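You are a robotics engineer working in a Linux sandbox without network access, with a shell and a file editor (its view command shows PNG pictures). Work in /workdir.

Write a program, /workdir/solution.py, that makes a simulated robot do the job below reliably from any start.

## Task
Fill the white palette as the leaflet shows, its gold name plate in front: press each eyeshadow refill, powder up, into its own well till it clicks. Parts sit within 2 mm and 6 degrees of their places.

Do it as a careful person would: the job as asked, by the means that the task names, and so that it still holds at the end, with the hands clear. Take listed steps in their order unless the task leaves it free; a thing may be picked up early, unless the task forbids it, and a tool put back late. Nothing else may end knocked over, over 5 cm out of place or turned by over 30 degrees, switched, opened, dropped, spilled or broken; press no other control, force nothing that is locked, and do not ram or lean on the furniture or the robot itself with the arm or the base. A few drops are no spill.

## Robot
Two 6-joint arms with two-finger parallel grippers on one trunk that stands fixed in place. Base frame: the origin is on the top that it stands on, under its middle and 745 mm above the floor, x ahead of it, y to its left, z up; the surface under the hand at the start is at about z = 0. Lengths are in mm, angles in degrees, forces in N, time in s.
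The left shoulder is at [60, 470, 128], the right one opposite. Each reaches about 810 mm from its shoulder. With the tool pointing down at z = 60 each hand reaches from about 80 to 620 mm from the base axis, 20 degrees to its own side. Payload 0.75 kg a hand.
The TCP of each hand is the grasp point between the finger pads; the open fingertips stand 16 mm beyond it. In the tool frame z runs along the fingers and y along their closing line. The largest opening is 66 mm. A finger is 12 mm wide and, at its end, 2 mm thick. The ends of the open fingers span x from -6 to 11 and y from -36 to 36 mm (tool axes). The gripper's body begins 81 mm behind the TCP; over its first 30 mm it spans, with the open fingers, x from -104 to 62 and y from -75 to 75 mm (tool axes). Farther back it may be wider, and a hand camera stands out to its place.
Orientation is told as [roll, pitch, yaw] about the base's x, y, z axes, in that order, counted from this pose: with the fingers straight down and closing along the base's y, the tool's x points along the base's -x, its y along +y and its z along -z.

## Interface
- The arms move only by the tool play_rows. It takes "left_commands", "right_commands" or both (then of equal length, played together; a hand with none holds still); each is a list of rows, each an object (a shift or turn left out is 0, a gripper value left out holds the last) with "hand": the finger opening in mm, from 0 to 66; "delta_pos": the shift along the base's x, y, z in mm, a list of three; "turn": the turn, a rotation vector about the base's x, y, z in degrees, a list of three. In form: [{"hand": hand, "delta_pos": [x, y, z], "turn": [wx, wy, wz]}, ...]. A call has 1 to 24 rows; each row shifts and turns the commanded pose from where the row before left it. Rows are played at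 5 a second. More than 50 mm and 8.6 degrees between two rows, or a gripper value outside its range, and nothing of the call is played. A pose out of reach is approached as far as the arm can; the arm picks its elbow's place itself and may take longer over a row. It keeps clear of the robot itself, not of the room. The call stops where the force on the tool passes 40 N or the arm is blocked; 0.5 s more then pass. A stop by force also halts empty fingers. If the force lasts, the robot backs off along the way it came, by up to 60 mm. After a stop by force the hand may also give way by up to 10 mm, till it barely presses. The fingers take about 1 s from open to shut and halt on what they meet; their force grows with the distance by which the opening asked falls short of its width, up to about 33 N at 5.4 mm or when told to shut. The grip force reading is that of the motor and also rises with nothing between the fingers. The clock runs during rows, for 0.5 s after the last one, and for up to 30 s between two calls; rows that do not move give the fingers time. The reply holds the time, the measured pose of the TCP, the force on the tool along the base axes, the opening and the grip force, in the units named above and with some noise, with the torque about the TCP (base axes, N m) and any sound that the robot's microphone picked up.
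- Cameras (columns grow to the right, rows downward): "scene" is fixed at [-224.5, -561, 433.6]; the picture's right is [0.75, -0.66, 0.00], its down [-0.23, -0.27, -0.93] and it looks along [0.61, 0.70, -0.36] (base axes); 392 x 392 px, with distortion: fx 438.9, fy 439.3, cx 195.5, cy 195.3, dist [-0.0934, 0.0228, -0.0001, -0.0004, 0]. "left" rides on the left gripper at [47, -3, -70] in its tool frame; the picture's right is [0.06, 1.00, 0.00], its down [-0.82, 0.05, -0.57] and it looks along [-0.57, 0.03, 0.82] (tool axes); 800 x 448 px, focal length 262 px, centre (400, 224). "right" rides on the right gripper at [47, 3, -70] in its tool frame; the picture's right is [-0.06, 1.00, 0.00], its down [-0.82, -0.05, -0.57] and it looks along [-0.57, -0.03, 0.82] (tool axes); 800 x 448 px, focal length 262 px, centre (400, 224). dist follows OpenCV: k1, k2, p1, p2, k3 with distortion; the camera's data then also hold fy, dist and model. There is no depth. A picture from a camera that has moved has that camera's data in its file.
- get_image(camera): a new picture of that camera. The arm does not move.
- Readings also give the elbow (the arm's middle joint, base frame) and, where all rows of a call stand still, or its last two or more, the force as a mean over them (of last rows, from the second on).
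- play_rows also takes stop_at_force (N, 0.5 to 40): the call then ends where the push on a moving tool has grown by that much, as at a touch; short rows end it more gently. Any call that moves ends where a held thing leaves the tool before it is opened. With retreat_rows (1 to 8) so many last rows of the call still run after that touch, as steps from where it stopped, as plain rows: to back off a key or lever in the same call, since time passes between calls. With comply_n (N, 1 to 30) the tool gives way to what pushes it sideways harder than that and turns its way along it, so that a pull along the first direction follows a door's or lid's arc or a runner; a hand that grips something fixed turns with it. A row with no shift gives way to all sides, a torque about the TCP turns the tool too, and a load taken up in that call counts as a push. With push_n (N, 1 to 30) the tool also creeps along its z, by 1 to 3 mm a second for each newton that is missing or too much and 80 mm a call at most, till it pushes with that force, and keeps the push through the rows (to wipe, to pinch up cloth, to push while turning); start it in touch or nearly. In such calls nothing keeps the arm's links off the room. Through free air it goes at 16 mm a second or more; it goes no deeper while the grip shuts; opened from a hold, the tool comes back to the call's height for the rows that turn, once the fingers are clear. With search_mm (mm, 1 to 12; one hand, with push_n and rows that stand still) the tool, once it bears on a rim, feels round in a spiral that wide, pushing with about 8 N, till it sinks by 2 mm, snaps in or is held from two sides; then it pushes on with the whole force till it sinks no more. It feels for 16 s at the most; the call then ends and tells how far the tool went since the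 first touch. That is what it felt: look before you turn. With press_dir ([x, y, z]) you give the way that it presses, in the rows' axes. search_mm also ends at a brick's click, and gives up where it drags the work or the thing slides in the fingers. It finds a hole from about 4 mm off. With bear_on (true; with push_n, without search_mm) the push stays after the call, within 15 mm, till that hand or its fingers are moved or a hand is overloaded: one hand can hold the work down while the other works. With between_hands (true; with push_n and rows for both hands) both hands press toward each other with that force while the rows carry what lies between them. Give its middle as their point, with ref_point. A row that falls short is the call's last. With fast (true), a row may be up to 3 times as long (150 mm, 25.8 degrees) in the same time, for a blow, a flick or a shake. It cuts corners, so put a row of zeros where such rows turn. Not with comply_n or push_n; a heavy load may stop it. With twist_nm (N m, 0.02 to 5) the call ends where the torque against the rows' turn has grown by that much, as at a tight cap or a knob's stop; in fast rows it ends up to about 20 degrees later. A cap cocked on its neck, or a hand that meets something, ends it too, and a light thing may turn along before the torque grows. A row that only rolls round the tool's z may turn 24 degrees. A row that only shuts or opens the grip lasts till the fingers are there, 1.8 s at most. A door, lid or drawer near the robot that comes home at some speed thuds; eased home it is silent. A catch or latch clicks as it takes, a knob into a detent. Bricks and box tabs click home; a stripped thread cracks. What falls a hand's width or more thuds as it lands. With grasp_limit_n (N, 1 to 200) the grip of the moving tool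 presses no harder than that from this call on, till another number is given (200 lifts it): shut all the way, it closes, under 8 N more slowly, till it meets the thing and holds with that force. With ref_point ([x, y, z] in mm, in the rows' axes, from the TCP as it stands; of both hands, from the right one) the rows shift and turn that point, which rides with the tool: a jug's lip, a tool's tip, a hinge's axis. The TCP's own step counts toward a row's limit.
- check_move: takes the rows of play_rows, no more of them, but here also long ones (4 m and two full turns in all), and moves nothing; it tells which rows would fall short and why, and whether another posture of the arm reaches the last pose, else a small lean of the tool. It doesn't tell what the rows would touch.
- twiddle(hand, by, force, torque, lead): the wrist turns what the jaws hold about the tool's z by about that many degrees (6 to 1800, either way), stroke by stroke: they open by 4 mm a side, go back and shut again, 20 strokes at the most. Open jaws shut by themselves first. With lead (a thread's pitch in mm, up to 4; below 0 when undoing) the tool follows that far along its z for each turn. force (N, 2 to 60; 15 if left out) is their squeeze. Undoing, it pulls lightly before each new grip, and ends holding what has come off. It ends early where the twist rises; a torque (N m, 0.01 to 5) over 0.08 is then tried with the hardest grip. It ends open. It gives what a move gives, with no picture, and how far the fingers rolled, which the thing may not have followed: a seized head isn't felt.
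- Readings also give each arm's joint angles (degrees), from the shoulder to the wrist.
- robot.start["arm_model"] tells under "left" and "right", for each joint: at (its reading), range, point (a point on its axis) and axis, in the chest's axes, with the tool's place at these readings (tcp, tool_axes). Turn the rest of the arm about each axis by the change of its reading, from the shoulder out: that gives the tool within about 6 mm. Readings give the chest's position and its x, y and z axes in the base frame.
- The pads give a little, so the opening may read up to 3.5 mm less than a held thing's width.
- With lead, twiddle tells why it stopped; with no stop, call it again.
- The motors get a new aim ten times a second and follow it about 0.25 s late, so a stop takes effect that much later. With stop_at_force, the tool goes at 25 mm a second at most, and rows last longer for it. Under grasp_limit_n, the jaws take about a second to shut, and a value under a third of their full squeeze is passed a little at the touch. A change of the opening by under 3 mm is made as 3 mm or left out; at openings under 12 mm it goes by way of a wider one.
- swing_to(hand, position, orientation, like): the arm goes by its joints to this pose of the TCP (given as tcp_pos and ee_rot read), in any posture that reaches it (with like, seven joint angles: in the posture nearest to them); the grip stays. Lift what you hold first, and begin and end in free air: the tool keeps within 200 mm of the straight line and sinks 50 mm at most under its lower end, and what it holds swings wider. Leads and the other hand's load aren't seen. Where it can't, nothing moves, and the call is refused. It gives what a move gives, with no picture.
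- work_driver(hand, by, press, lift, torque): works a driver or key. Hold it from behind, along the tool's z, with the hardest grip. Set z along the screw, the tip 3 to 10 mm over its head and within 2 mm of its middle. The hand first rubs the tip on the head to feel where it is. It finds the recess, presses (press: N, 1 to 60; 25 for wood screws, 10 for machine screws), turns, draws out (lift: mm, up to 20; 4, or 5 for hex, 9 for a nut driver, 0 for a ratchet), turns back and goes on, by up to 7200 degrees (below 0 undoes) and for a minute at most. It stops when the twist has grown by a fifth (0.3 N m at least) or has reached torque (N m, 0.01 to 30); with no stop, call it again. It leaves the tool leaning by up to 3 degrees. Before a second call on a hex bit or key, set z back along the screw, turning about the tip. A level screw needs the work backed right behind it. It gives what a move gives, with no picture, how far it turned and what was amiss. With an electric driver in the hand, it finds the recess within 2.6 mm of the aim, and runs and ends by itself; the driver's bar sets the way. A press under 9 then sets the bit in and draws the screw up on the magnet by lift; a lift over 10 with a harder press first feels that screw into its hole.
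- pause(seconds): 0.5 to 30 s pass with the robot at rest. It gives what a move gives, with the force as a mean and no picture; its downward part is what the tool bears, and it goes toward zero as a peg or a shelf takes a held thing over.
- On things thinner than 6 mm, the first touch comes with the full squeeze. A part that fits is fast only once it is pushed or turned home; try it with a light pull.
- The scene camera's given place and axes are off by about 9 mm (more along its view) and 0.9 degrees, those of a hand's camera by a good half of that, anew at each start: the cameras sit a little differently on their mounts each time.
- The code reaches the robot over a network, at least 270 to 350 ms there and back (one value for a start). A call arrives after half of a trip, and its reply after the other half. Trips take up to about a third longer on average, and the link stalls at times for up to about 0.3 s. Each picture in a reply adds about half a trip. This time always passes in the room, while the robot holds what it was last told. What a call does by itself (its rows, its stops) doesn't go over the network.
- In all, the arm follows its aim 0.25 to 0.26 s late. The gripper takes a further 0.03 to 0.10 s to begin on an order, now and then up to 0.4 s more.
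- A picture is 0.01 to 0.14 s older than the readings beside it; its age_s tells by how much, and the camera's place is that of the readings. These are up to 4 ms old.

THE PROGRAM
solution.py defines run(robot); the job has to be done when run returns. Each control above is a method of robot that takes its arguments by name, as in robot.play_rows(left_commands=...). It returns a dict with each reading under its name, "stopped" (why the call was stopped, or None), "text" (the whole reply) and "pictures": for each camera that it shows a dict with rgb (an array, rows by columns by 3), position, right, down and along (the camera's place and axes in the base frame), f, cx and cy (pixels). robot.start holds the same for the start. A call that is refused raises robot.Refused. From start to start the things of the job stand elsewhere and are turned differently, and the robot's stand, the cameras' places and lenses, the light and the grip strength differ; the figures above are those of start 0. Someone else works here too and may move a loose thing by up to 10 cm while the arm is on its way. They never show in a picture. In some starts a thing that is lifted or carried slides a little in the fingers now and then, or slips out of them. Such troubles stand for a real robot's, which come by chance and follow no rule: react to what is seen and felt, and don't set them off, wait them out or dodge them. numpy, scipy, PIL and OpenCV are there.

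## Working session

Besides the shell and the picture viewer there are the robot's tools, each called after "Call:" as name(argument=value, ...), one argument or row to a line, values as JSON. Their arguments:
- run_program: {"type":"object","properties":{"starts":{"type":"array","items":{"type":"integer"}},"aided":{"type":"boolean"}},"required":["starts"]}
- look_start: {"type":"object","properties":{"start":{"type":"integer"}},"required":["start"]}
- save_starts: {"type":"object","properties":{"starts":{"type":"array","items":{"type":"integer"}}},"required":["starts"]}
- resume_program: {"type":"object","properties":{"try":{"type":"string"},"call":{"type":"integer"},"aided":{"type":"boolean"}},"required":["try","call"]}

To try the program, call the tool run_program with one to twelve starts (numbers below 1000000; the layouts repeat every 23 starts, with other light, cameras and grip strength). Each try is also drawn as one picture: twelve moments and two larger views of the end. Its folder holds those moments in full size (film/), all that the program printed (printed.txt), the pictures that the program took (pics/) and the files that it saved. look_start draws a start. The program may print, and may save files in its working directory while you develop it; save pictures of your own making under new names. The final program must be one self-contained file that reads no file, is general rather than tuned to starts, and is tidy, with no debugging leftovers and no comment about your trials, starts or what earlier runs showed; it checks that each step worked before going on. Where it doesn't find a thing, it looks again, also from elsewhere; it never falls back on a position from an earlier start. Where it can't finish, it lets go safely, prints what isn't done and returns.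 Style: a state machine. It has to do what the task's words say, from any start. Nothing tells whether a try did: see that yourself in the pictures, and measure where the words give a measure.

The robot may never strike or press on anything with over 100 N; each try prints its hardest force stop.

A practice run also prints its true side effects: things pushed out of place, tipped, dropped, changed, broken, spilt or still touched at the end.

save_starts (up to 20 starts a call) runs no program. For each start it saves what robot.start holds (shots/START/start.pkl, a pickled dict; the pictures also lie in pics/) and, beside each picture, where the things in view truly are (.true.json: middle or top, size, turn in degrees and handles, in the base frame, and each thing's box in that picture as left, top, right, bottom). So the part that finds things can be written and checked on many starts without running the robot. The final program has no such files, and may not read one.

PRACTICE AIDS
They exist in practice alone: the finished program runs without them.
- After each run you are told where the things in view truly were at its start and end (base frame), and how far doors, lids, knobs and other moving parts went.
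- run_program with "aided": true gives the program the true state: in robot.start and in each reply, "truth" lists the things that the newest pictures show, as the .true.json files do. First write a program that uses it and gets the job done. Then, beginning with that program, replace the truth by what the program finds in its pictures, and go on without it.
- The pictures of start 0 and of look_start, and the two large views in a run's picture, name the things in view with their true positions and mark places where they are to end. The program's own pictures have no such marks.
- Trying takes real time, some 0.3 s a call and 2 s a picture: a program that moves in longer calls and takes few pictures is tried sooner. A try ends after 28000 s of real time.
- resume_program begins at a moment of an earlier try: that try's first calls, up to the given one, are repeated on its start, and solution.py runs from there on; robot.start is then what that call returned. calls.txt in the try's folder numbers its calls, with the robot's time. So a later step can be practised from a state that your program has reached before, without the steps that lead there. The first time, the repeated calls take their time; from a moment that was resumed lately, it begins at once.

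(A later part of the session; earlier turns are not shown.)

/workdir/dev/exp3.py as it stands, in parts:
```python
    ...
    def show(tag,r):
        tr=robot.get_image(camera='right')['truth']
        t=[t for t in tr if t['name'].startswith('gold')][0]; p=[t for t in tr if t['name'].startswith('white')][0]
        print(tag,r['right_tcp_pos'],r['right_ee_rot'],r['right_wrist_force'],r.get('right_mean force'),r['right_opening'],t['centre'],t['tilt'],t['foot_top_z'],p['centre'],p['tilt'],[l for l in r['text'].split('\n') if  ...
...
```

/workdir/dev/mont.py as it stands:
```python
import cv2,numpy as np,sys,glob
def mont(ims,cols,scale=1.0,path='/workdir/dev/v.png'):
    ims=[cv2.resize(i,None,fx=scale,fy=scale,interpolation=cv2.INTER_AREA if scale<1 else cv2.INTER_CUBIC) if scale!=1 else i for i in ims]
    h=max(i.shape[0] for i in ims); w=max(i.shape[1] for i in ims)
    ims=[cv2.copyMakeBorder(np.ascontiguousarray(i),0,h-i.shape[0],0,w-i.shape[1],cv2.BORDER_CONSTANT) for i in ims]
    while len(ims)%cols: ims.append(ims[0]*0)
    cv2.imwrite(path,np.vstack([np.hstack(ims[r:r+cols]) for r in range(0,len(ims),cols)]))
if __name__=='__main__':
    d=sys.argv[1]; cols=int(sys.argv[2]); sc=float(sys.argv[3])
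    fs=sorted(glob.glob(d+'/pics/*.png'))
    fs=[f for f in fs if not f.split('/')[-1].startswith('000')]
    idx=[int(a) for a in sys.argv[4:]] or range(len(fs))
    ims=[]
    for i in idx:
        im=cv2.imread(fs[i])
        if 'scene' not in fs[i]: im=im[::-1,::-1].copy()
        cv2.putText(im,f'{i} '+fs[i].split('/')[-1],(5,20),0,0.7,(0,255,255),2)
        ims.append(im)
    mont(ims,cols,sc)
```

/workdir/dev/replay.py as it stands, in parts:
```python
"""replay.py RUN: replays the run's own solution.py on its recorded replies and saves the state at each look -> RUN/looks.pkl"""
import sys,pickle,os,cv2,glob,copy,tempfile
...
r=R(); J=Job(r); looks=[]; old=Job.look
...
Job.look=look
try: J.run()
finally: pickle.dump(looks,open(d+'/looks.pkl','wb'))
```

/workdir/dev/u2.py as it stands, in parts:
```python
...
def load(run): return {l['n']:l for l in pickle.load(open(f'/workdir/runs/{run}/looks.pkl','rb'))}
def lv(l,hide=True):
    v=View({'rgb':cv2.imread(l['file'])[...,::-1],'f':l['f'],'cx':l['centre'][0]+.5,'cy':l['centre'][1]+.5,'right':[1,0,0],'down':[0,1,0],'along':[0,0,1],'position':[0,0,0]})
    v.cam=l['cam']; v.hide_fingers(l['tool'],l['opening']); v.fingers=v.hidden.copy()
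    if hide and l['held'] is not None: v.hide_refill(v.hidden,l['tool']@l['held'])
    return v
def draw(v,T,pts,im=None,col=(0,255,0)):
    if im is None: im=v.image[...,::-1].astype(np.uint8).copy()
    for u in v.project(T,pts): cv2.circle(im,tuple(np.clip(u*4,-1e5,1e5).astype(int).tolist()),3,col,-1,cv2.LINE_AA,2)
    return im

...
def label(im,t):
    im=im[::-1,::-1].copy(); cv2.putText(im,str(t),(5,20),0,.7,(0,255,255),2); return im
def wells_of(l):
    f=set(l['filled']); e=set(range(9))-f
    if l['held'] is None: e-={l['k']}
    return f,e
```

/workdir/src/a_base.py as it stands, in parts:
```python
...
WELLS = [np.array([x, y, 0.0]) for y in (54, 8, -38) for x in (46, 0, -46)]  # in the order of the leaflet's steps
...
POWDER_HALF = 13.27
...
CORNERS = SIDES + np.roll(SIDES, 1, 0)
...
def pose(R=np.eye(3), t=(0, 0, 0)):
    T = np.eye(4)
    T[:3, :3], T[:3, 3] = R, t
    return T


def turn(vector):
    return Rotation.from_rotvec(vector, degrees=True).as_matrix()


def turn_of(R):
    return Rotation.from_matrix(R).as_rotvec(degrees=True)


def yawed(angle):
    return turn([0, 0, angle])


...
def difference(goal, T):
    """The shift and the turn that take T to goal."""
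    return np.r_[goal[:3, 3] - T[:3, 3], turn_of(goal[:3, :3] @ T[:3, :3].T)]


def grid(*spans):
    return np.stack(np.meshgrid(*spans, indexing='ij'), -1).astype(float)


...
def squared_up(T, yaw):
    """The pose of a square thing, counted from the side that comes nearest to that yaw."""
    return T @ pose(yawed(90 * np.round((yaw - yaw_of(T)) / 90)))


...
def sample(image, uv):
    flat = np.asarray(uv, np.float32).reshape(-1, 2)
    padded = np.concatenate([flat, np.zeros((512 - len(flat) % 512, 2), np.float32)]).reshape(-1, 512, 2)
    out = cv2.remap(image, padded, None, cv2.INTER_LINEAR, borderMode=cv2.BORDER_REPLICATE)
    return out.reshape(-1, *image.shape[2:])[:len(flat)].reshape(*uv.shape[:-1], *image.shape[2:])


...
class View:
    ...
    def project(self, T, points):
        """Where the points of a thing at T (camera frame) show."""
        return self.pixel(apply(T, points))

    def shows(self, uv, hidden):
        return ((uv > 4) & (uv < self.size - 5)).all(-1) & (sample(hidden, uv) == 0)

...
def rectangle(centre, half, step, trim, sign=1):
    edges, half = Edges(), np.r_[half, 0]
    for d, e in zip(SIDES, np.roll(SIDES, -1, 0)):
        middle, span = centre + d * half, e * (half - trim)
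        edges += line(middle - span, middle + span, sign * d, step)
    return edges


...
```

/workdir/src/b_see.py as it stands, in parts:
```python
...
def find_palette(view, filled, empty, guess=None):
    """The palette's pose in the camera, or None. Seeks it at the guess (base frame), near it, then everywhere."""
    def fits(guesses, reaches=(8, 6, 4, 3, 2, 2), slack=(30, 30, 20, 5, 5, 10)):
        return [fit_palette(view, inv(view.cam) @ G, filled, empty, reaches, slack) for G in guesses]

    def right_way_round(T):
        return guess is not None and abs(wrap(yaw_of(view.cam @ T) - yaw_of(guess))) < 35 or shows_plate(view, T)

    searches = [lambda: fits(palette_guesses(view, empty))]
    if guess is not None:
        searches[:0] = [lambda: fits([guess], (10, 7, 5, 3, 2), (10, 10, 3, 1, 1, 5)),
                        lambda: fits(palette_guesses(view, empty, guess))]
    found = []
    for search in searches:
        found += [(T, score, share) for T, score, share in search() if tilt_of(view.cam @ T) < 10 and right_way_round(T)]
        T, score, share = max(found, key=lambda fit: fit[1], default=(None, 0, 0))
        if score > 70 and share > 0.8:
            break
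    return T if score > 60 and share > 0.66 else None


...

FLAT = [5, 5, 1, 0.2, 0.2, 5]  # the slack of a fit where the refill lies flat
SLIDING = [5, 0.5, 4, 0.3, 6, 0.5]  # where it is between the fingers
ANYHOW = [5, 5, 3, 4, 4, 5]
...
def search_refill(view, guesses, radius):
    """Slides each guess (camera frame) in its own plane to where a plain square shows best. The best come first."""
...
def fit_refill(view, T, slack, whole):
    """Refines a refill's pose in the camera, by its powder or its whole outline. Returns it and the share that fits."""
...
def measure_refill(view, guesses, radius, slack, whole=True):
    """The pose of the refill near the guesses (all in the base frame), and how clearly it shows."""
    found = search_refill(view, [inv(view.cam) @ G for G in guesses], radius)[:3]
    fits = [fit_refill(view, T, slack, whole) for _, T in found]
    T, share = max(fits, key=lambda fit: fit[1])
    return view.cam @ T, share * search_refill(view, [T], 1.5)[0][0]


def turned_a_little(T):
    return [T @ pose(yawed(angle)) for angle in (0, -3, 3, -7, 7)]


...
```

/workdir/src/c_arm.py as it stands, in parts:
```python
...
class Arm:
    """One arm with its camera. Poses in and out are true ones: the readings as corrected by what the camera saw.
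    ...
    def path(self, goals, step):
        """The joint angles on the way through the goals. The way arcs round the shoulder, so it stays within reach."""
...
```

View /workdir/dev/v.png

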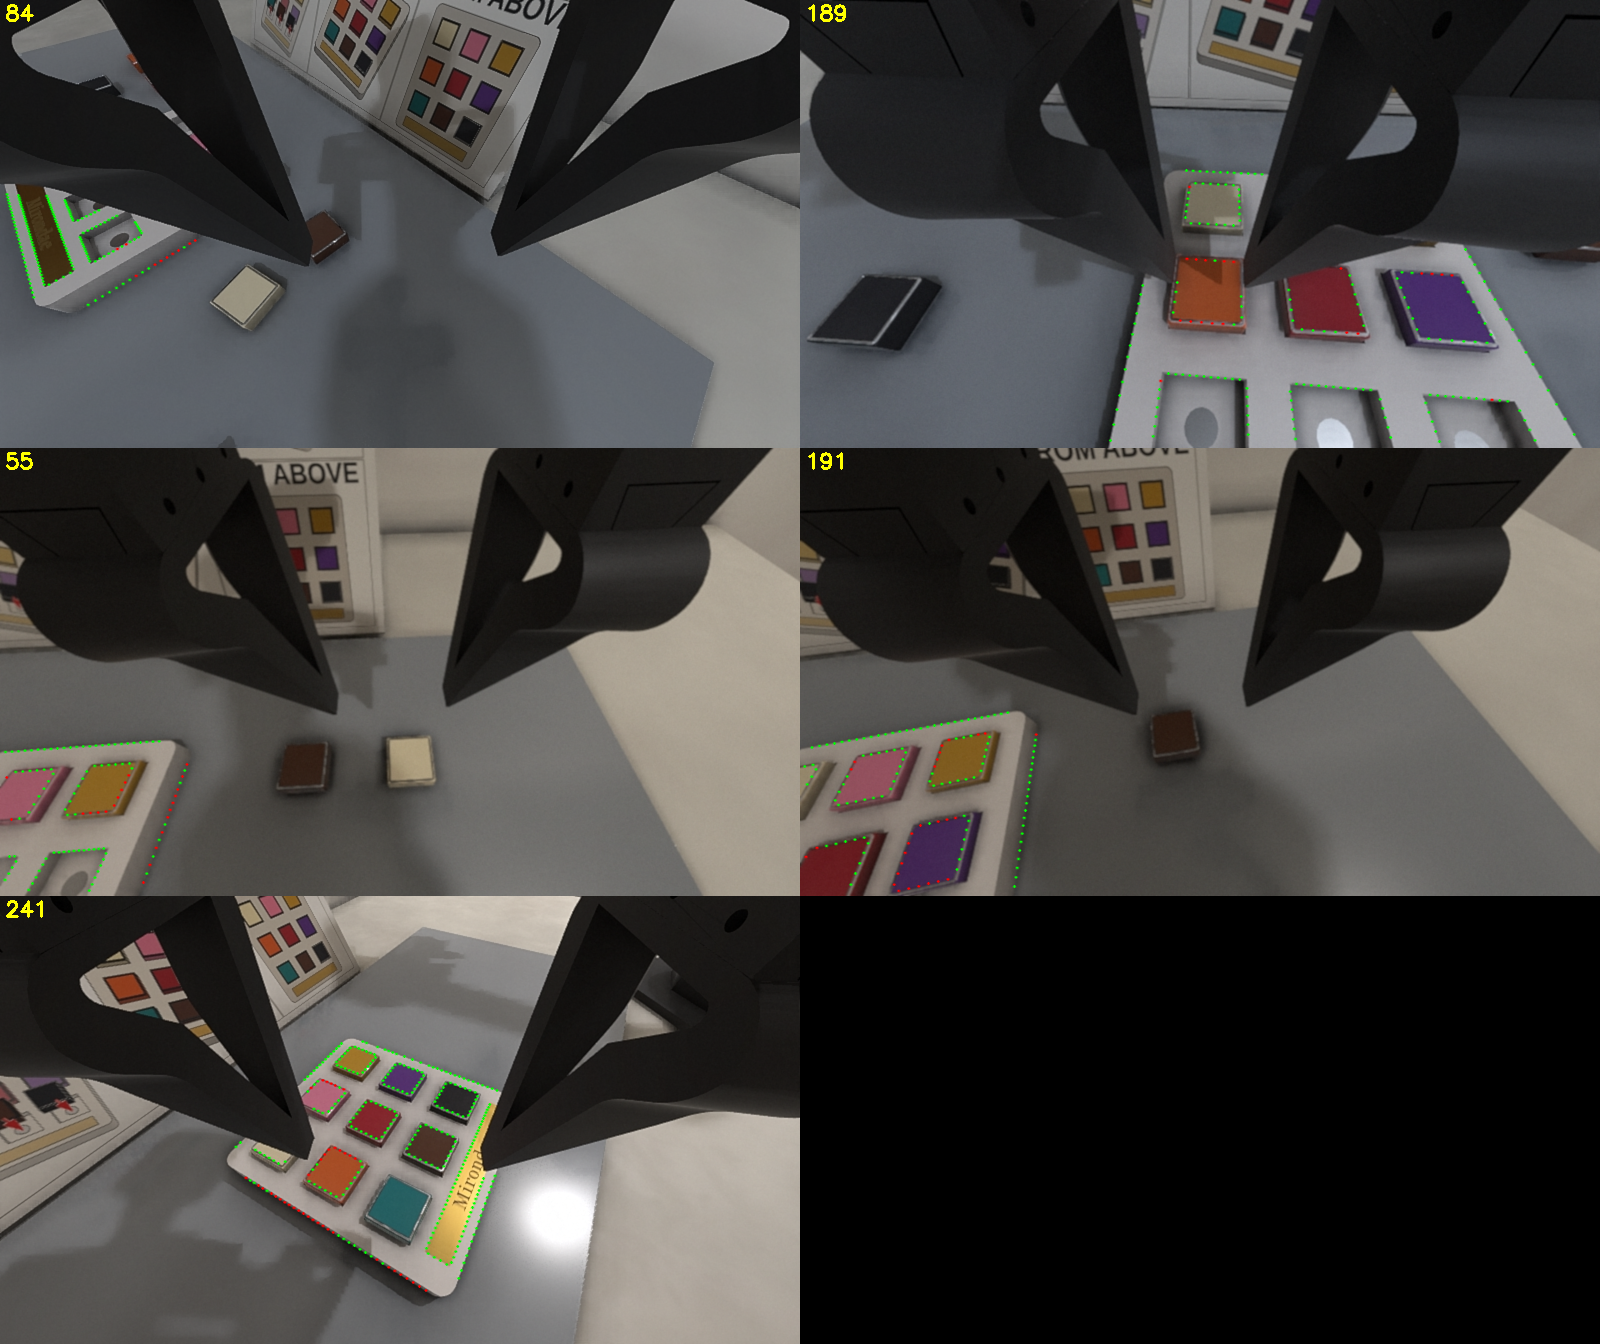

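```bash
cd /workdir && sed -i 's/return T if score > 60 and share > 0.66 else None/return T if score > 95 and share > 0.66 else None/; s/if score > 70 and share > 0.8:/if score > 95 and share > 0.8:/' src/b_see.py; grep -h "hold\|TROUB\|carry\|set_down" runs/020_start2/trace.txt | cut -c1-130 | head -70; cd dev; cat > t13.py <<'E'
from u2 import *
ims=[]
for run,ns in (('020_start8',(14,18,21,81,237,238,241,243,57,61,64)),):
  L=load(run)
  for n in ns:
    if n not in L: continue
    l=L[n]; v=lv(l,False); im=v.image[...,::-1].astype(np.uint8).copy()
    if l['held'] is not None: draw(v,l['tool']@l['held'],rectangle(np.zeros(3),(POWDER_HALF,)*2,4,0).points,im)
    ims.append(label(im[100:340,280:520],n))
mont(ims,5,1.35)
E
python3 t13.py
```

```text
[18 46s] carry gold right
     hold True [ 0.2  0.6 -1.2  0.1  0.2 -0.1] at [-10.3  17.1  43.5] [ 9.6 10.2 -0.1] z [25.8 30.8 31.1] 29.0
     hold True [ 0.2  0.6 -1.2  0.1  0.2 -0.1] at [-4.   5.7 31. ] [ 9.   9.1 -0. ] z [13.6 18.3 18.3] 29.0
     hold True [ 0.2  0.6 -1.2  0.1  0.2 -0.1] at [ 1.8 -1.3 10.5] [ 9.   9.  -0.5] z [-6.8 -2.2 -2.2] 29.0
[40 82s] carry pink right
     hold True [-1.3  0.4 -2.4  0.4 -0.2  1. ] at [-10.3  13.4  61.1] [ 9.6  8.  -0. ] z [43.9 48.  48.9] 29.0
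     hold True [-1.3  0.4 -2.4  0.4 -0.2  1. ] at [-8.5  6.9 23.5] [ 9.5  9.6 -0. ] z [ 5.9 10.8 10.9] 29.0
     hold True [-1.9 -0.2  0.7  0.4 -1.6  1.1] at [ 3.  -2.1  8. ] [ 9.3  7.4 -0.6] z [-9.1 -5.2 -4.3] 29.0
[62 119s] carry cream right
     hold True [ 1.   0.  -2.2 -0.2 -0.1  0.4] at [-20.1  13.5  44.5] [ 8.8 11.5 -0.8] z [26.7 31.2 32.7] 29.0
     hold True [ 1.   0.  -2.2 -0.2 -0.1  0.4] at [-4.6  7.2 29. ] [8.9 9.  0.1] z [11.7 16.3 16.4] 29.0
     hold True [ 1.   0.  -2.2 -0.2 -0.1  0.4] at [ 1.5 -1.9 11. ] [ 9.1  8.6 -0.5] z [-6.3 -1.8 -1.6] 29.0
[85 159s] carry purple right
     hold True [-0.8  0.2 -1.  -0.   0.3  0.2] at [-14.9  13.3  44.5] [ 9.6 11.1 -0.7] z [26.6 31.6 32.4] 29.0
     hold True [-0.8  0.2 -1.  -0.   0.3  0.2] at [-4.   6.9 30.5] [9.  8.7 0.3] z [13.2 17.7 17.9] 29.0
[92 175s] carry purple right
     hold True [-0.8  0.2 -1.  -0.   0.3  0.2] at [-7.7 12.  55.5] [ 8.3  9.3 -0.5] z [38.2 42.5 43.1] 29.0
[99 188s] carry purple right
     hold True [-0.8  0.2 -1.  -0.   0.3  0.2] at [-13.4  13.7  53.3] [11.2 10.4  0.1] z [35.1 40.5 40.9] 29.0
     hold True [-0.8  0.2 -1.  -0.   0.3  0.2] at [-4.7  6.5 29.7] [ 9.1  8.5 -0.2] z [12.4 16.8 17.1] 29.0
     hold True [-0.8  0.2 -1.  -0.   0.3  0.2] at [ 2.4 -2.  10.6] [ 9.4  9.2 -0.6] z [-6.9 -2.1 -2.1] 29.0
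[122 230s] carry red right
     hold True [-1.9  0.7 -1.2  0.2  0.1  0.1] at [-9.1 14.5 64.5] [9.2 7.7 1.2] z [47.4 51.4 52.3] 29.0
     hold True [-1.9  0.7 -1.2  0.2  0.1  0.1] at [-9.5  7.8 22.9] [ 9.6 10.1 -0.3] z [ 5.2 10.2 10.5] 29.0
     hold True [-1.9  0.7 -1.2  0.2  0.1  0.1] at [ 2.4 -1.5 11.2] [9.2 8.7 0.2] z [-6.1 -1.6 -1.3] 29.0
[146 277s] carry orange left
     hold True [-2.   0.2  0.9 -0.1  0.1 -0.2] at [-18.4 -18.9  39.6] [-9.9 10.7  1.5] z [21.7 26.7 27.3] 29.0
     hold True [-2.   0.2  0.9 -0.1  0.1 -0.2] at [-4.3 -8.9 31.4] [-9.   8.8 -0.3] z [14.1 18.6 18.7] 29.0
     hold True [-2.   0.2  0.9 -0.1  0.1 -0.2] at [ 2.8  2.7 10.2] [-9.2  9.2  0.7] z [-7.2 -2.5 -2.4] 29.0
[176 338s] carry black right
     hold True [ 0.7  0.1  1.2  0.2 -1.2 -0. ] at [-9.9 13.4 65.2] [10.   6.1  1.9] z [48.3 51.4 53.6] 29.0
     hold True [ 0.7  0.1  1.2  0.2 -1.2 -0. ] at [-8.7  8.4 22.8] [10.3 10.   0. ] z [ 5.  10.2 10.3] 29.0
     hold True [ 0.7  0.1  1.2  0.2 -1.2 -0. ] at [ 2.7 -2.1  9.4] [ 8.9  8.8 -0.3] z [-7.9 -3.3 -3.3] 29.0
[198 376s] carry brown right
     hold True [-0.4  0.5 -1.1 -0.2 -0.2  0.9] at [-20.7  10.9  47.8] [ 9.3 11.  -0.6] z [29.9 34.7 35.7] 29.0
     hold True [-0.4  0.5 -1.1 -0.2 -0.2  0.9] at [-4.5  7.4 29.9] [9.1 8.9 0.2] z [12.5 17.2 17.2] 29.0
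     hold True [-0.4  0.5 -1.1 -0.2 -0.2  0.9] at [ 1.4 -2.1 10.3] [9.2 9.3 0.3] z [-7.1 -2.3 -2.3] 29.0
[221 421s] carry teal left
     hold True [-0.8  0.2 -1.3 -0.2 -2.2 -0.2] at [-15.7 -22.3  40.7] [-8.7  8.8  0.9] z [23.4 27.9 28.1] 29.0
     hold True [-0.8  0.2 -1.3 -0.2 -2.2 -0.2] at [-2.4 -6.5 31.3] [-8.6  8.8 -0. ] z [14.  18.5 18.6] 29.0
[229 436s] carry teal left
     hold True [-0.8  0.2 -1.3 -0.2 -2.2 -0.2] at [-13.9 -11.7  56.6] [-8.8  8.9 -0.1] z [39.3 43.9 43.9] 29.0
     hold True [-0.8  0.2 -1.3 -0.2 -2.2 -0.2] at [-9.6 -8.3 26. ] [-9.   9.3 -0.1] z [ 8.6 13.3 13.4] 29.0
     hold True [-0.8  0.2 -1.3 -0.2 -2.2 -0.2] at [ 2.4  2.9 11. ] [-9.2  9.4 -0.4] z [-6.4 -1.7 -1.6] 29.0
```

View /workdir/dev/v.png

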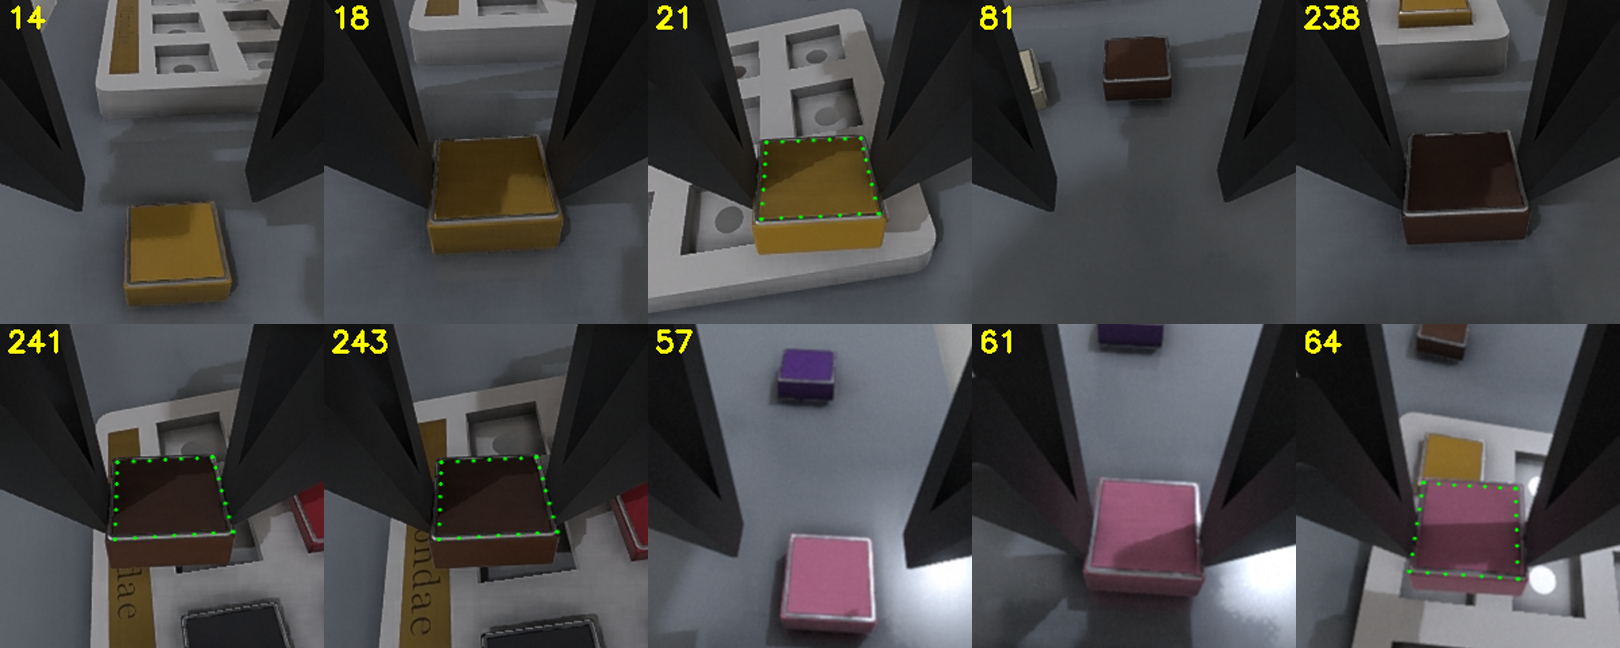

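```bash
cd /workdir/dev && cat > mkseat.py <<'E'
from u2 import *
out=[]
for run in sys.argv[1:]:
  for n,l in load(run).items():
    if l['palette'] is None or l['state'] not in('press','carry','inspect'): continue
    v=lv(l); f,e=wells_of(l)
    if l['state']=='press': f=f|{l['k']}
    F=find_palette(v,f,e,l['palette'])
    if F is None: continue
    for k in f:
        S=F@pose(t=WELLS[k]+[0,0,6+(k==l['k'])]); uv=v.project(S,17*CORNERS); u=uv.mean(0)
        if v.shows(uv,v.hidden).all() and abs(u[0]-400)<170 and S[2,3]<150: out.append((l,k,S))
pickle.dump(out,open('seat.pkl','wb')); print(len(out))
E
python3 mkseat.py 020_start8 020_start2; cat > t14.py <<'E'
from u2 import *
D=pickle.load(open('seat.pkl','rb')); E={}; ims=[]
for l,k,S in D:
    v=lv(l); v.cam=np.eye(4)
    T,c=measure_refill(v,[S@pose(t=[1,-1,0])],4,FLAT,False); X=inv(S)@T
    E.setdefault((l['file'].split('/')[-3],l['file'].split('_')[-1][0],k),[]).append([*X[:3,3],norm(T[:3,3])-norm(S[:3,3]),c])
    if len(E[(l['file'].split('/')[-3],l['file'].split('_')[-1][0],k)])==1:
        g=grid(np.arange(-20,20,.2),np.arange(-20,20,.2),[0])[:,:,0]; eye=inv(S)[:3,3]; S2=squared_up(S,0) ; Q=[S@pose(yawed(a)) for a in (0,90,180,270)]; S2=max(Q,key=lambda q:inv(q)[0,3])
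        im=sample(v.image,v.project(S2,g))[...,::-1].astype(np.uint8).copy()
        for a in (100-66,100+66): im[a,::6]=(0,255,0); im[::6,a]=(0,255,0)
        ims.append(im)
for key,e in sorted(E.items()): print(key,len(e),np.mean(e,0),np.std(e,0))
mont(ims,6,1.3)
E
python3 t14.py
```

```text
19
('020_start2', 'r', 0) 4 [ 0.01 -0.03 -0.01 -0.02  0.69] [0.11 0.2  0.58 0.61 0.07]
('020_start2', 'r', 1) 2 [ 0.58  0.36 -1.29  0.87  0.41] [0.44 0.26 0.91 0.49 0.25]
('020_start2', 'r', 3) 6 [ 0.48 -0.18  1.31 -1.47  0.83] [0.56 0.19 1.09 1.15 0.24]
('020_start2', 'r', 6) 1 [-0.08  0.05  0.04 -0.05  1.24] [0. 0. 0. 0. 0.]
('020_start8', 'l', 0) 1 [ 0.88 -0.15 -0.78  1.16  0.62] [0. 0. 0. 0. 0.]
('020_start8', 'l', 1) 1 [-0.68 -0.18 -1.36  0.33  0.45] [0. 0. 0. 0. 0.]
('020_start8', 'l', 2) 1 [ 0.2  -1.13 -1.9   0.75  0.4 ] [0. 0. 0. 0. 0.]
('020_start8', 'l', 4) 2 [ 0.61 -0.08 -2.06  2.02  0.74] [0.91 0.01 0.32 0.29 0.09]
('020_start8', 'r', 6) 1 [ 0.13 -0.08  1.58 -1.58  1.53] [0. 0. 0. 0. 0.]
```

View /workdir/dev/v.png

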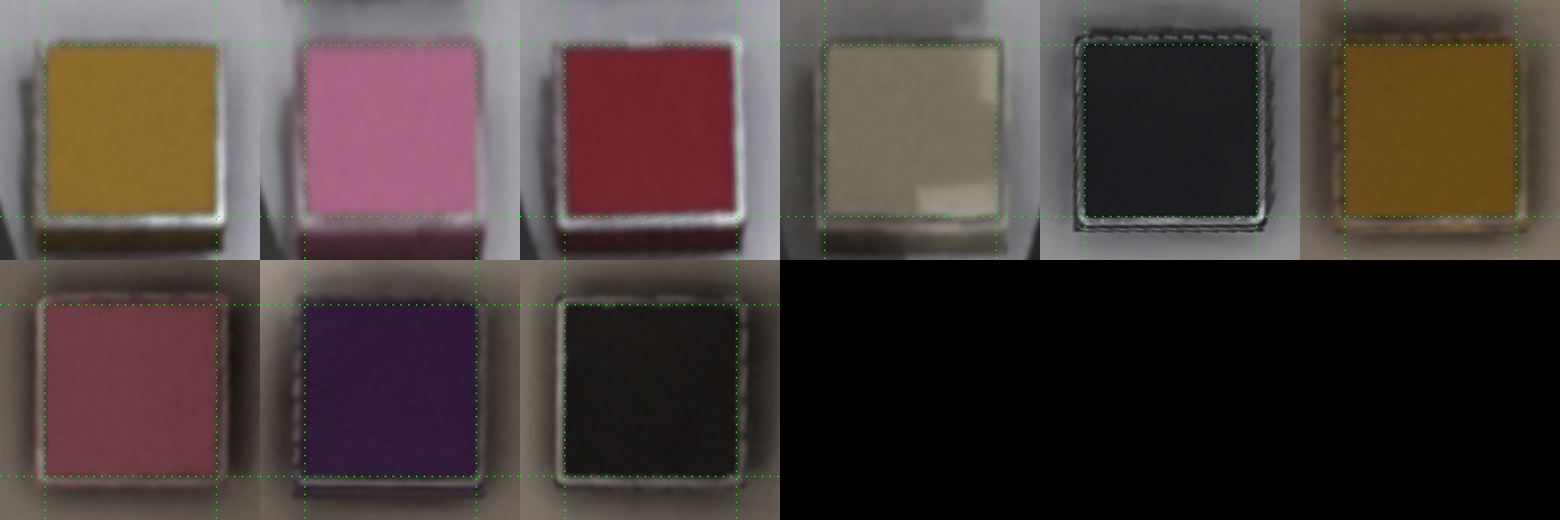

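```bash
cd /workdir && python3 - <<'E'
s=open('src/b_see.py').read()
s=s.replace("FLAT = [5, 5, 1, 0.2, 0.2, 5]","FLAT = [5, 5, 0.3, 0.2, 0.2, 5]")
s=s.replace("SLIDING = [5, 0.5, 4, 0.3, 6, 0.5]","SLIDING = [3, 0.5, 2, 0.3, 2, 0.5]")
s=s.replace('''def turned_a_little(T):''','''def follow_slide(view, known):
    """Where a held refill is now (camera frame), given where it was, or None if it does not show."""
    def shift(T):
        return norm(view.project(T, 13 * CORNERS) - view.project(known, 13 * CORNERS), axis=1).mean() * known[2, 3] / view.f

    near, near_share = fit_refill(view, known, SLIDING, True)
    if shift(near) < 1.3 and near_share > 0.55:
        return known
    guesses = [known @ pose(turn([0, angle, 0]), [0, 0, z]) for angle in (0, -9, 9, -18, 18) for z in (0, -3, -6)]
    fits = [fit_refill(view, T, SLIDING, True) for _, T in search_refill(view, guesses, 6)[:6]] + [(near, near_share + 0.08)]
    T, share = max(fits, key=lambda fit: fit[1])
    return None if share < 0.5 else T if shift(T) > 1.3 else known


def turned_a_little(T):''')
open('src/b_see.py','w').write(s)
E
cd dev; cat > t15.py <<'E'
from u2 import *
P=[(0,0,0),(3,0,0),(-3,0,0),(0,3,0),(0,5,0),(2,2,10),(0,0,-15)]; E={p:[] for p in P}
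for run in sys.argv[1:]:
  ref=None
  for n,l in load(run).items():
    if l['held'] is None: ref=None; continue
    if ref is None: ref=l['held']
    v=lv(l,False); K=l['tool']@ref
    for p in P:
        if p!=P[0] and n%3: continue
        k=K@pose(turn([0,p[2],0]),[p[0],0,p[1]]); T=follow_slide(v,k)
        if T is None: E[p].append([99]*4); print(run,n,p,'none'); continue
        X=inv(K)@T; E[p].append([X[0,3],X[2,3],turn_of(X[:3,:3])[1],T is k])
        if p==P[0] and T is not k: print(run,n,'false',E[p][-1])
for p in P: e=np.array(E[p]); print(p,len(e),np.percentile(abs(e[:,:3]),50,axis=0),np.percentile(abs(e[:,:3]),90,axis=0),'kept',e[:,3].mean().round(2))
E
time python3 t15.py 020_start8 020_start2
```

```text
020_start8 47 false [np.float64(1.4905933683053476), np.float64(-1.9138369813460514), np.float64(0.10441696501780029), False]
020_start8 64 false [np.float64(1.4673937557127132), np.float64(-1.6284828359353014), np.float64(-1.994195304869275), False]
020_start8 121 false [np.float64(0.02883420534432446), np.float64(-2.1054296876425553), np.float64(-4.020464828373134), False]
020_start8 123 false [np.float64(0.0102205295847142), np.float64(-2.725725147318016), np.float64(-1.2164631199847096), False]
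020_start8 125 false [np.float64(-0.34034717698676786), np.float64(-2.3755462894911545), np.float64(-0.7089938737176149), False]
020_start2 148 false [np.float64(0.8585242622015699), np.float64(-3.087199539871179), np.float64(0.16291764999427502), False]
020_start2 150 false [np.float64(0.6115009138800218), np.float64(-2.849248637632371), np.float64(0.2823480310939942), False]
020_start2 152 false [np.float64(0.20350573621607282), np.float64(-2.4636885029684805), np.float64(0.7537307952721819), False]
(0, 0, 0) 63 [0. 0. 0.] [0.03 1.86 0.15] kept 0.87
(3, 0, 0) 28 [0.69 0.51 1.74] [3.   2.19 4.39] kept 0.21
(-3, 0, 0) 28 [2.04 0.43 1.76] [3.5  2.62 7.07] kept 0.25
(0, 3, 0) 28 [0.36 1.42 1.9 ] [2.81 3.   4.85] kept 0.18
(0, 5, 0) 28 [0.47 0.76 1.82] [2.27 2.05 4.77] kept 0.0
(2, 2, 10) 28 [1.15 1.96 3.37] [ 2.08  2.69 10.  ] kept 0.32
(0, 0, -15) 28 [ 0.  0. 15.] [ 0.98  1.42 15.  ] kept 0.57
real	0m15.773s
user	0m15.632s
sys	0m0.304s
```

```bash
cd /workdir/dev; cat > t13.py <<'E'
from u2 import *
ims=[]
for run,ns in (('020_start8',(121,123,125)),('020_start2',(148,150,152)),('020_start8',(45,47,49))):
  L=load(run); g=max(n for n in L if n<ns[0]); K=L[ns[0]]['tool']@L[ns[0]]['held']
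  for n in (g,*ns):
    l=L[n]; v=lv(l,False); u=v.project(K,[0,0,-4]).astype(int)
    im=cv2.resize(v.image[u[1]-64:u[1]+64,u[0]-64:u[0]+64,::-1].astype(np.uint8),None,fx=3,fy=3,interpolation=cv2.INTER_CUBIC)
    for p in (v.project(K,rectangle(np.zeros(3),(POWDER_HALF,)*2,6,0).points)-u+64.5)*3-.5: cv2.circle(im,tuple(p.round().astype(int).tolist()),1,(0,255,0),-1)
    ims.append(label(im,n))
mont(ims,4,1)
E
python3 t13.py
```

```text
(no output)
```

View /workdir/dev/v.png

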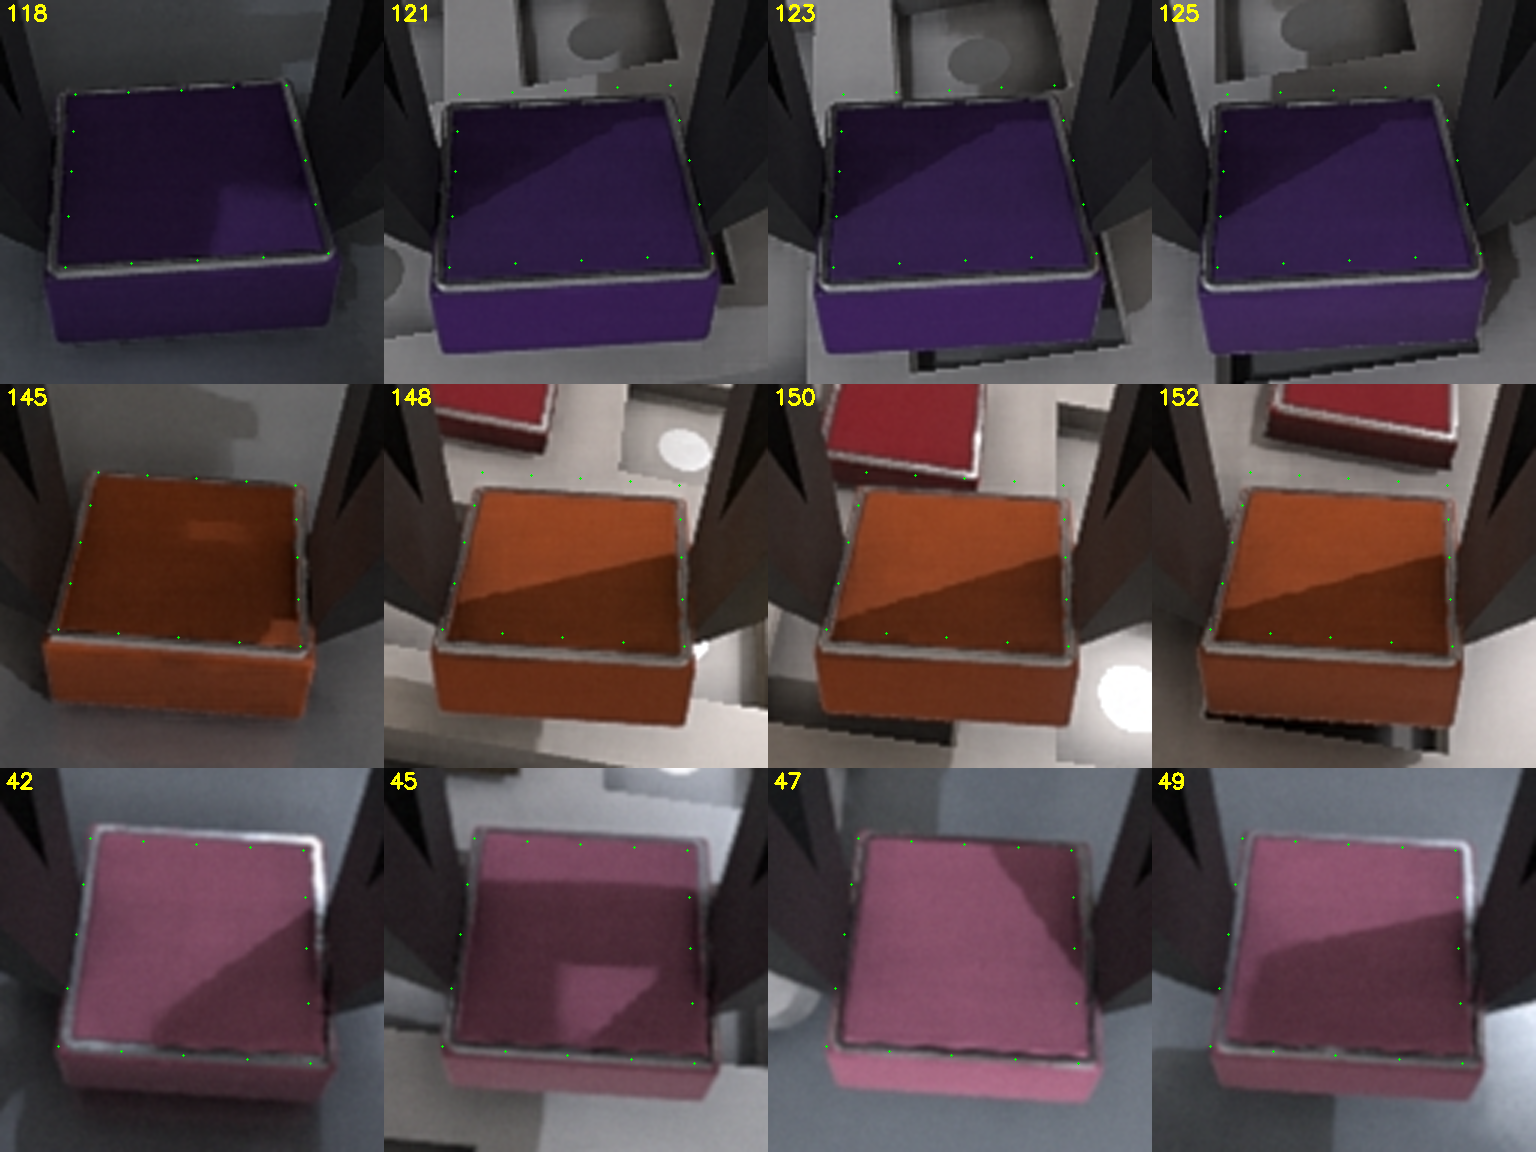

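```bash
cd /workdir/dev && python3 - <<'E'
s=open('replay.py').read()
s=s.replace("try: J.run()","""moves=[]; om=Arm.move
def move(self,*goals,**k):
    try: path=self.path(goals,k.get('step',22.))
    except Trouble: path=None
    om(self,*goals,**k); moves.append(dict(n=r.n,side=self.side,path=path,q=self.q,k=k,err=-difference(goals[-1],self.now),who=sys._getframe(1).f_code.co_name,held=J.held is not None))
Arm.move=move
try: J.run()""").replace("finally: pickle","finally: pickle.dump(moves,open(d+'/moves.pkl','wb')); pickle")
open('replay.py','w').write(s)
E
(python3 replay.py ../runs/020_start8 >/dev/null & python3 replay.py ../runs/020_start2; wait); cat > t16.py <<'E'
from u2 import *
for run in sys.argv[1:]:
  M=pickle.load(open(f'../runs/{run}/moves.pkl','rb'))
  for who in sorted({(m['who'],m['k'].get('step')) for m in M},key=str):
    e=np.array([m['err'] for m in M if (m['who'],m['k'].get('step'))==who]); print(run,who,len(e),'z',np.percentile(e[:,2],[0,10,50,90,100]),'xy',np.percentile(norm(e[:,:2],axis=1),[50,90,100]))
  for m in [m for m in M if m['who']=='travel'][:42]:
    d=np.diff(m['path'][:,1]); print(m['n'],m['side'][0],'%5.1f'%m['err'][2],'dq',(m['q']-m['path'][-1])[:3],'q1',m['path'][-1,1].round(),'last',d[-4:].round(1))
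E
python3 t16.py 020_start2
```

```text
All refills have clicked into their wells.
020_start2 ('carry', 5) 12 z [-8.48 -8.34 -0.52  0.72  0.92] xy [2.38 3.65 4.58]
020_start2 ('insert', 2.5) 14 z [1.14 1.28 2.28 4.18 4.42] xy [1.81 2.77 3.88]
020_start2 ('press', 2.5) 9 z [8.12 8.14 8.54 9.15 9.49] xy [0.99 2.01 2.04]
020_start2 ('press', 4) 9 z [-5.   -4.72 -2.5   2.38  4.52] xy [1.29 1.73 1.95]
020_start2 ('rise', 10) 32 z [-3.27 -1.8   2.14  4.06  5.01] xy [1.22 2.88 3.52]
020_start2 ('seek_palette', None) 1 z [2.05 2.05 2.05 2.05 2.05] xy [1.85 1.85 1.85]
020_start2 ('take_refill', 5) 10 z [-1.83 -0.99  0.05  1.16  3.27] xy [0.91 1.41 1.72]
020_start2 ('take_refill', 6) 9 z [-3.33 -1.4  -0.18  0.36  0.5 ] xy [1.22 2.86 3.21]
020_start2 ('travel', 28) 59 z [-16.52 -12.32  -0.28  12.05  19.67] xy [2.27 4.36 6.04]
1 l  10.0 dq [-1.57 -0.92 -1.16] q1 -21.0 last [-2.7 -2.7 -2.7 -2.7]
2 r  -6.2 dq [0.09 0.49 0.53] q1 9.0 last [1.8 1.9 2.  2.1]
4 r  10.0 dq [ 0.2  -1.37 -0.64] q1 -16.0 last [-5. -5. -5. -5.]
6 r  -0.4 dq [0.14 0.04 0.05] q1 -22.0 last [-0.6 -0.6 -0.6 -0.6]
7 l -13.2 dq [-0.03  1.43  0.55] q1 11.0 last [2.4 2.4 2.5 2.5]
9 l  11.8 dq [-0.9  -1.11 -1.31] q1 -20.0 last [-2.3 -2.3 -2.3 -2.3]
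10 r  -5.4 dq [-0.77  1.13 -0.1 ] q1 -8.0 last [0.9 0.9 0.9 0.9]
12 r  -0.5 dq [0.16 0.01 0.1 ] q1 -4.0 last [1.6 2. ]
19 r -11.8 dq [0.08 1.43 0.2 ] q1 25.0 last [6.1 6.1 6.3 6.6]
27 r   3.8 dq [-0.13 -0.19 -0.48] q1 22.0 last [-2.5 -2.4 -2.3 -2.2]
32 r -11.4 dq [ 0.12  1.22 -0.2 ] q1 34.0 last [1.5 1.6 1.7 1.8]
34 r   2.8 dq [ 0.07 -0.36  0.2 ] q1 37.0 last [0.8 1. ]
41 r   7.8 dq [-0.34 -0.59 -0.44] q1 26.0 last [-1.3 -1.2 -1.1 -1.1]
49 r   3.4 dq [-0.14 -0.12 -0.47] q1 28.0 last [-1.4 -1.3 -1.1]
54 r   9.2 dq [ 1.27 -0.18 -1.7 ] q1 1.0 last [-1.6 -1.6 -1.6 -1.6]
56 r  -5.2 dq [0.04 0.76 0.11] q1 5.0 last [1.  1.2 1.5]
63 r -12.5 dq [-0.63  1.77 -0.59] q1 41.0 last [2.3 2.4 2.6 2.8]
72 r   5.1 dq [ 0.05  0.09 -1.14] q1 37.0 last [-3.8 -3.3 -3.  -2.7]
77 r  14.2 dq [ 1.99 -0.65 -2.42] q1 -18.0 last [-3.1 -3.2 -3.3 -3.4]
79 r  -5.5 dq [0.01 1.05 0.21] q1 -12.0 last [1.6 2.  2.4]
86 r -11.0 dq [-0.57  1.87 -0.48] q1 21.0 last [2. 2. 2. 2.]
93 r   3.0 dq [ 0.14  0.09 -0.83] q1 22.0 last [-5.1]
100 r  -2.8 dq [-0.5  1.5 -1.5] q1 22.0 last [1.  1.  1.  0.9]
108 r   3.7 dq [-0.01 -0.22 -0.41] q1 19.0 last [-2.4 -2.3 -2.2 -2.1]
113 r -15.6 dq [ 0.11  2.05 -1.18] q1 52.0 last [4.  4.5 5.4 7.8]
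115 r   6.3 dq [-0.08 -0.4  -0.25] q1 43.0 last [-4.8 -2.9 -2.  -1.4]
123 r  13.1 dq [-0.19 -1.21 -0.61] q1 17.0 last [-4.2 -3.9 -3.8 -3.6]
132 r  -5.8 dq [-0.12  0.6   0.15] q1 26.0 last [0.5 0.6 0.6 0.7]
137 r  10.6 dq [ 1.93 -0.97 -1.29] q1 -22.0 last [-2.8 -2.8 -2.8 -2.8]
138 l -12.5 dq [ 0.13  1.57 -0.01] q1 13.0 last [1.9 2.  2.  2. ]
140 l   1.0 dq [ 0.61  1.   -1.81] q1 19.0 last [0.6 0.7 0.8 1.4]
147 l -10.3 dq [-0.65  1.57 -0.68] q1 40.0 last [1.8 1.9 2.1 2.2]
155 l   3.0 dq [-0.14  0.03 -0.61] q1 48.0 last [-1.2 -1.1 -1. ]
158 l  -4.0 dq [ 0.25  1.49 -2.08] q1 48.0 last [0.  0.1 0.3 0.4]
160 l  19.7 dq [ 0.99 -2.08 -2.09] q1 -21.0 last [-3.4 -3.5 -3.5 -3.5]
161 r -16.5 dq [-0.05  1.28  1.  ] q1 31.0 last [3.  3.1 3.2 3.3]
163 r   0.3 dq [-0.16 -0.01 -0.03] q1 34.0 last [0.3 0.4 0.5 0.6]
168 r  -8.7 dq [0.1  0.55 0.49] q1 42.0 last [1.3 1.4 1.5 1.6]
170 r   1.7 dq [-0.02 -0.34  0.42] q1 43.0 last [0.2 0.5]
177 r  16.4 dq [-0.04 -1.82 -0.79] q1 7.0 last [-3.7 -3.6 -3.5 -3.5]
185 r  -4.9 dq [-0.13  0.62  0.08] q1 15.0 last [0.4 0.5 0.6 0.6]
190 r   3.0 dq [ 0.94  0.49 -1.3 ] q1 4.0 last [-0.5 -0.5 -0.5 -0.5]
```

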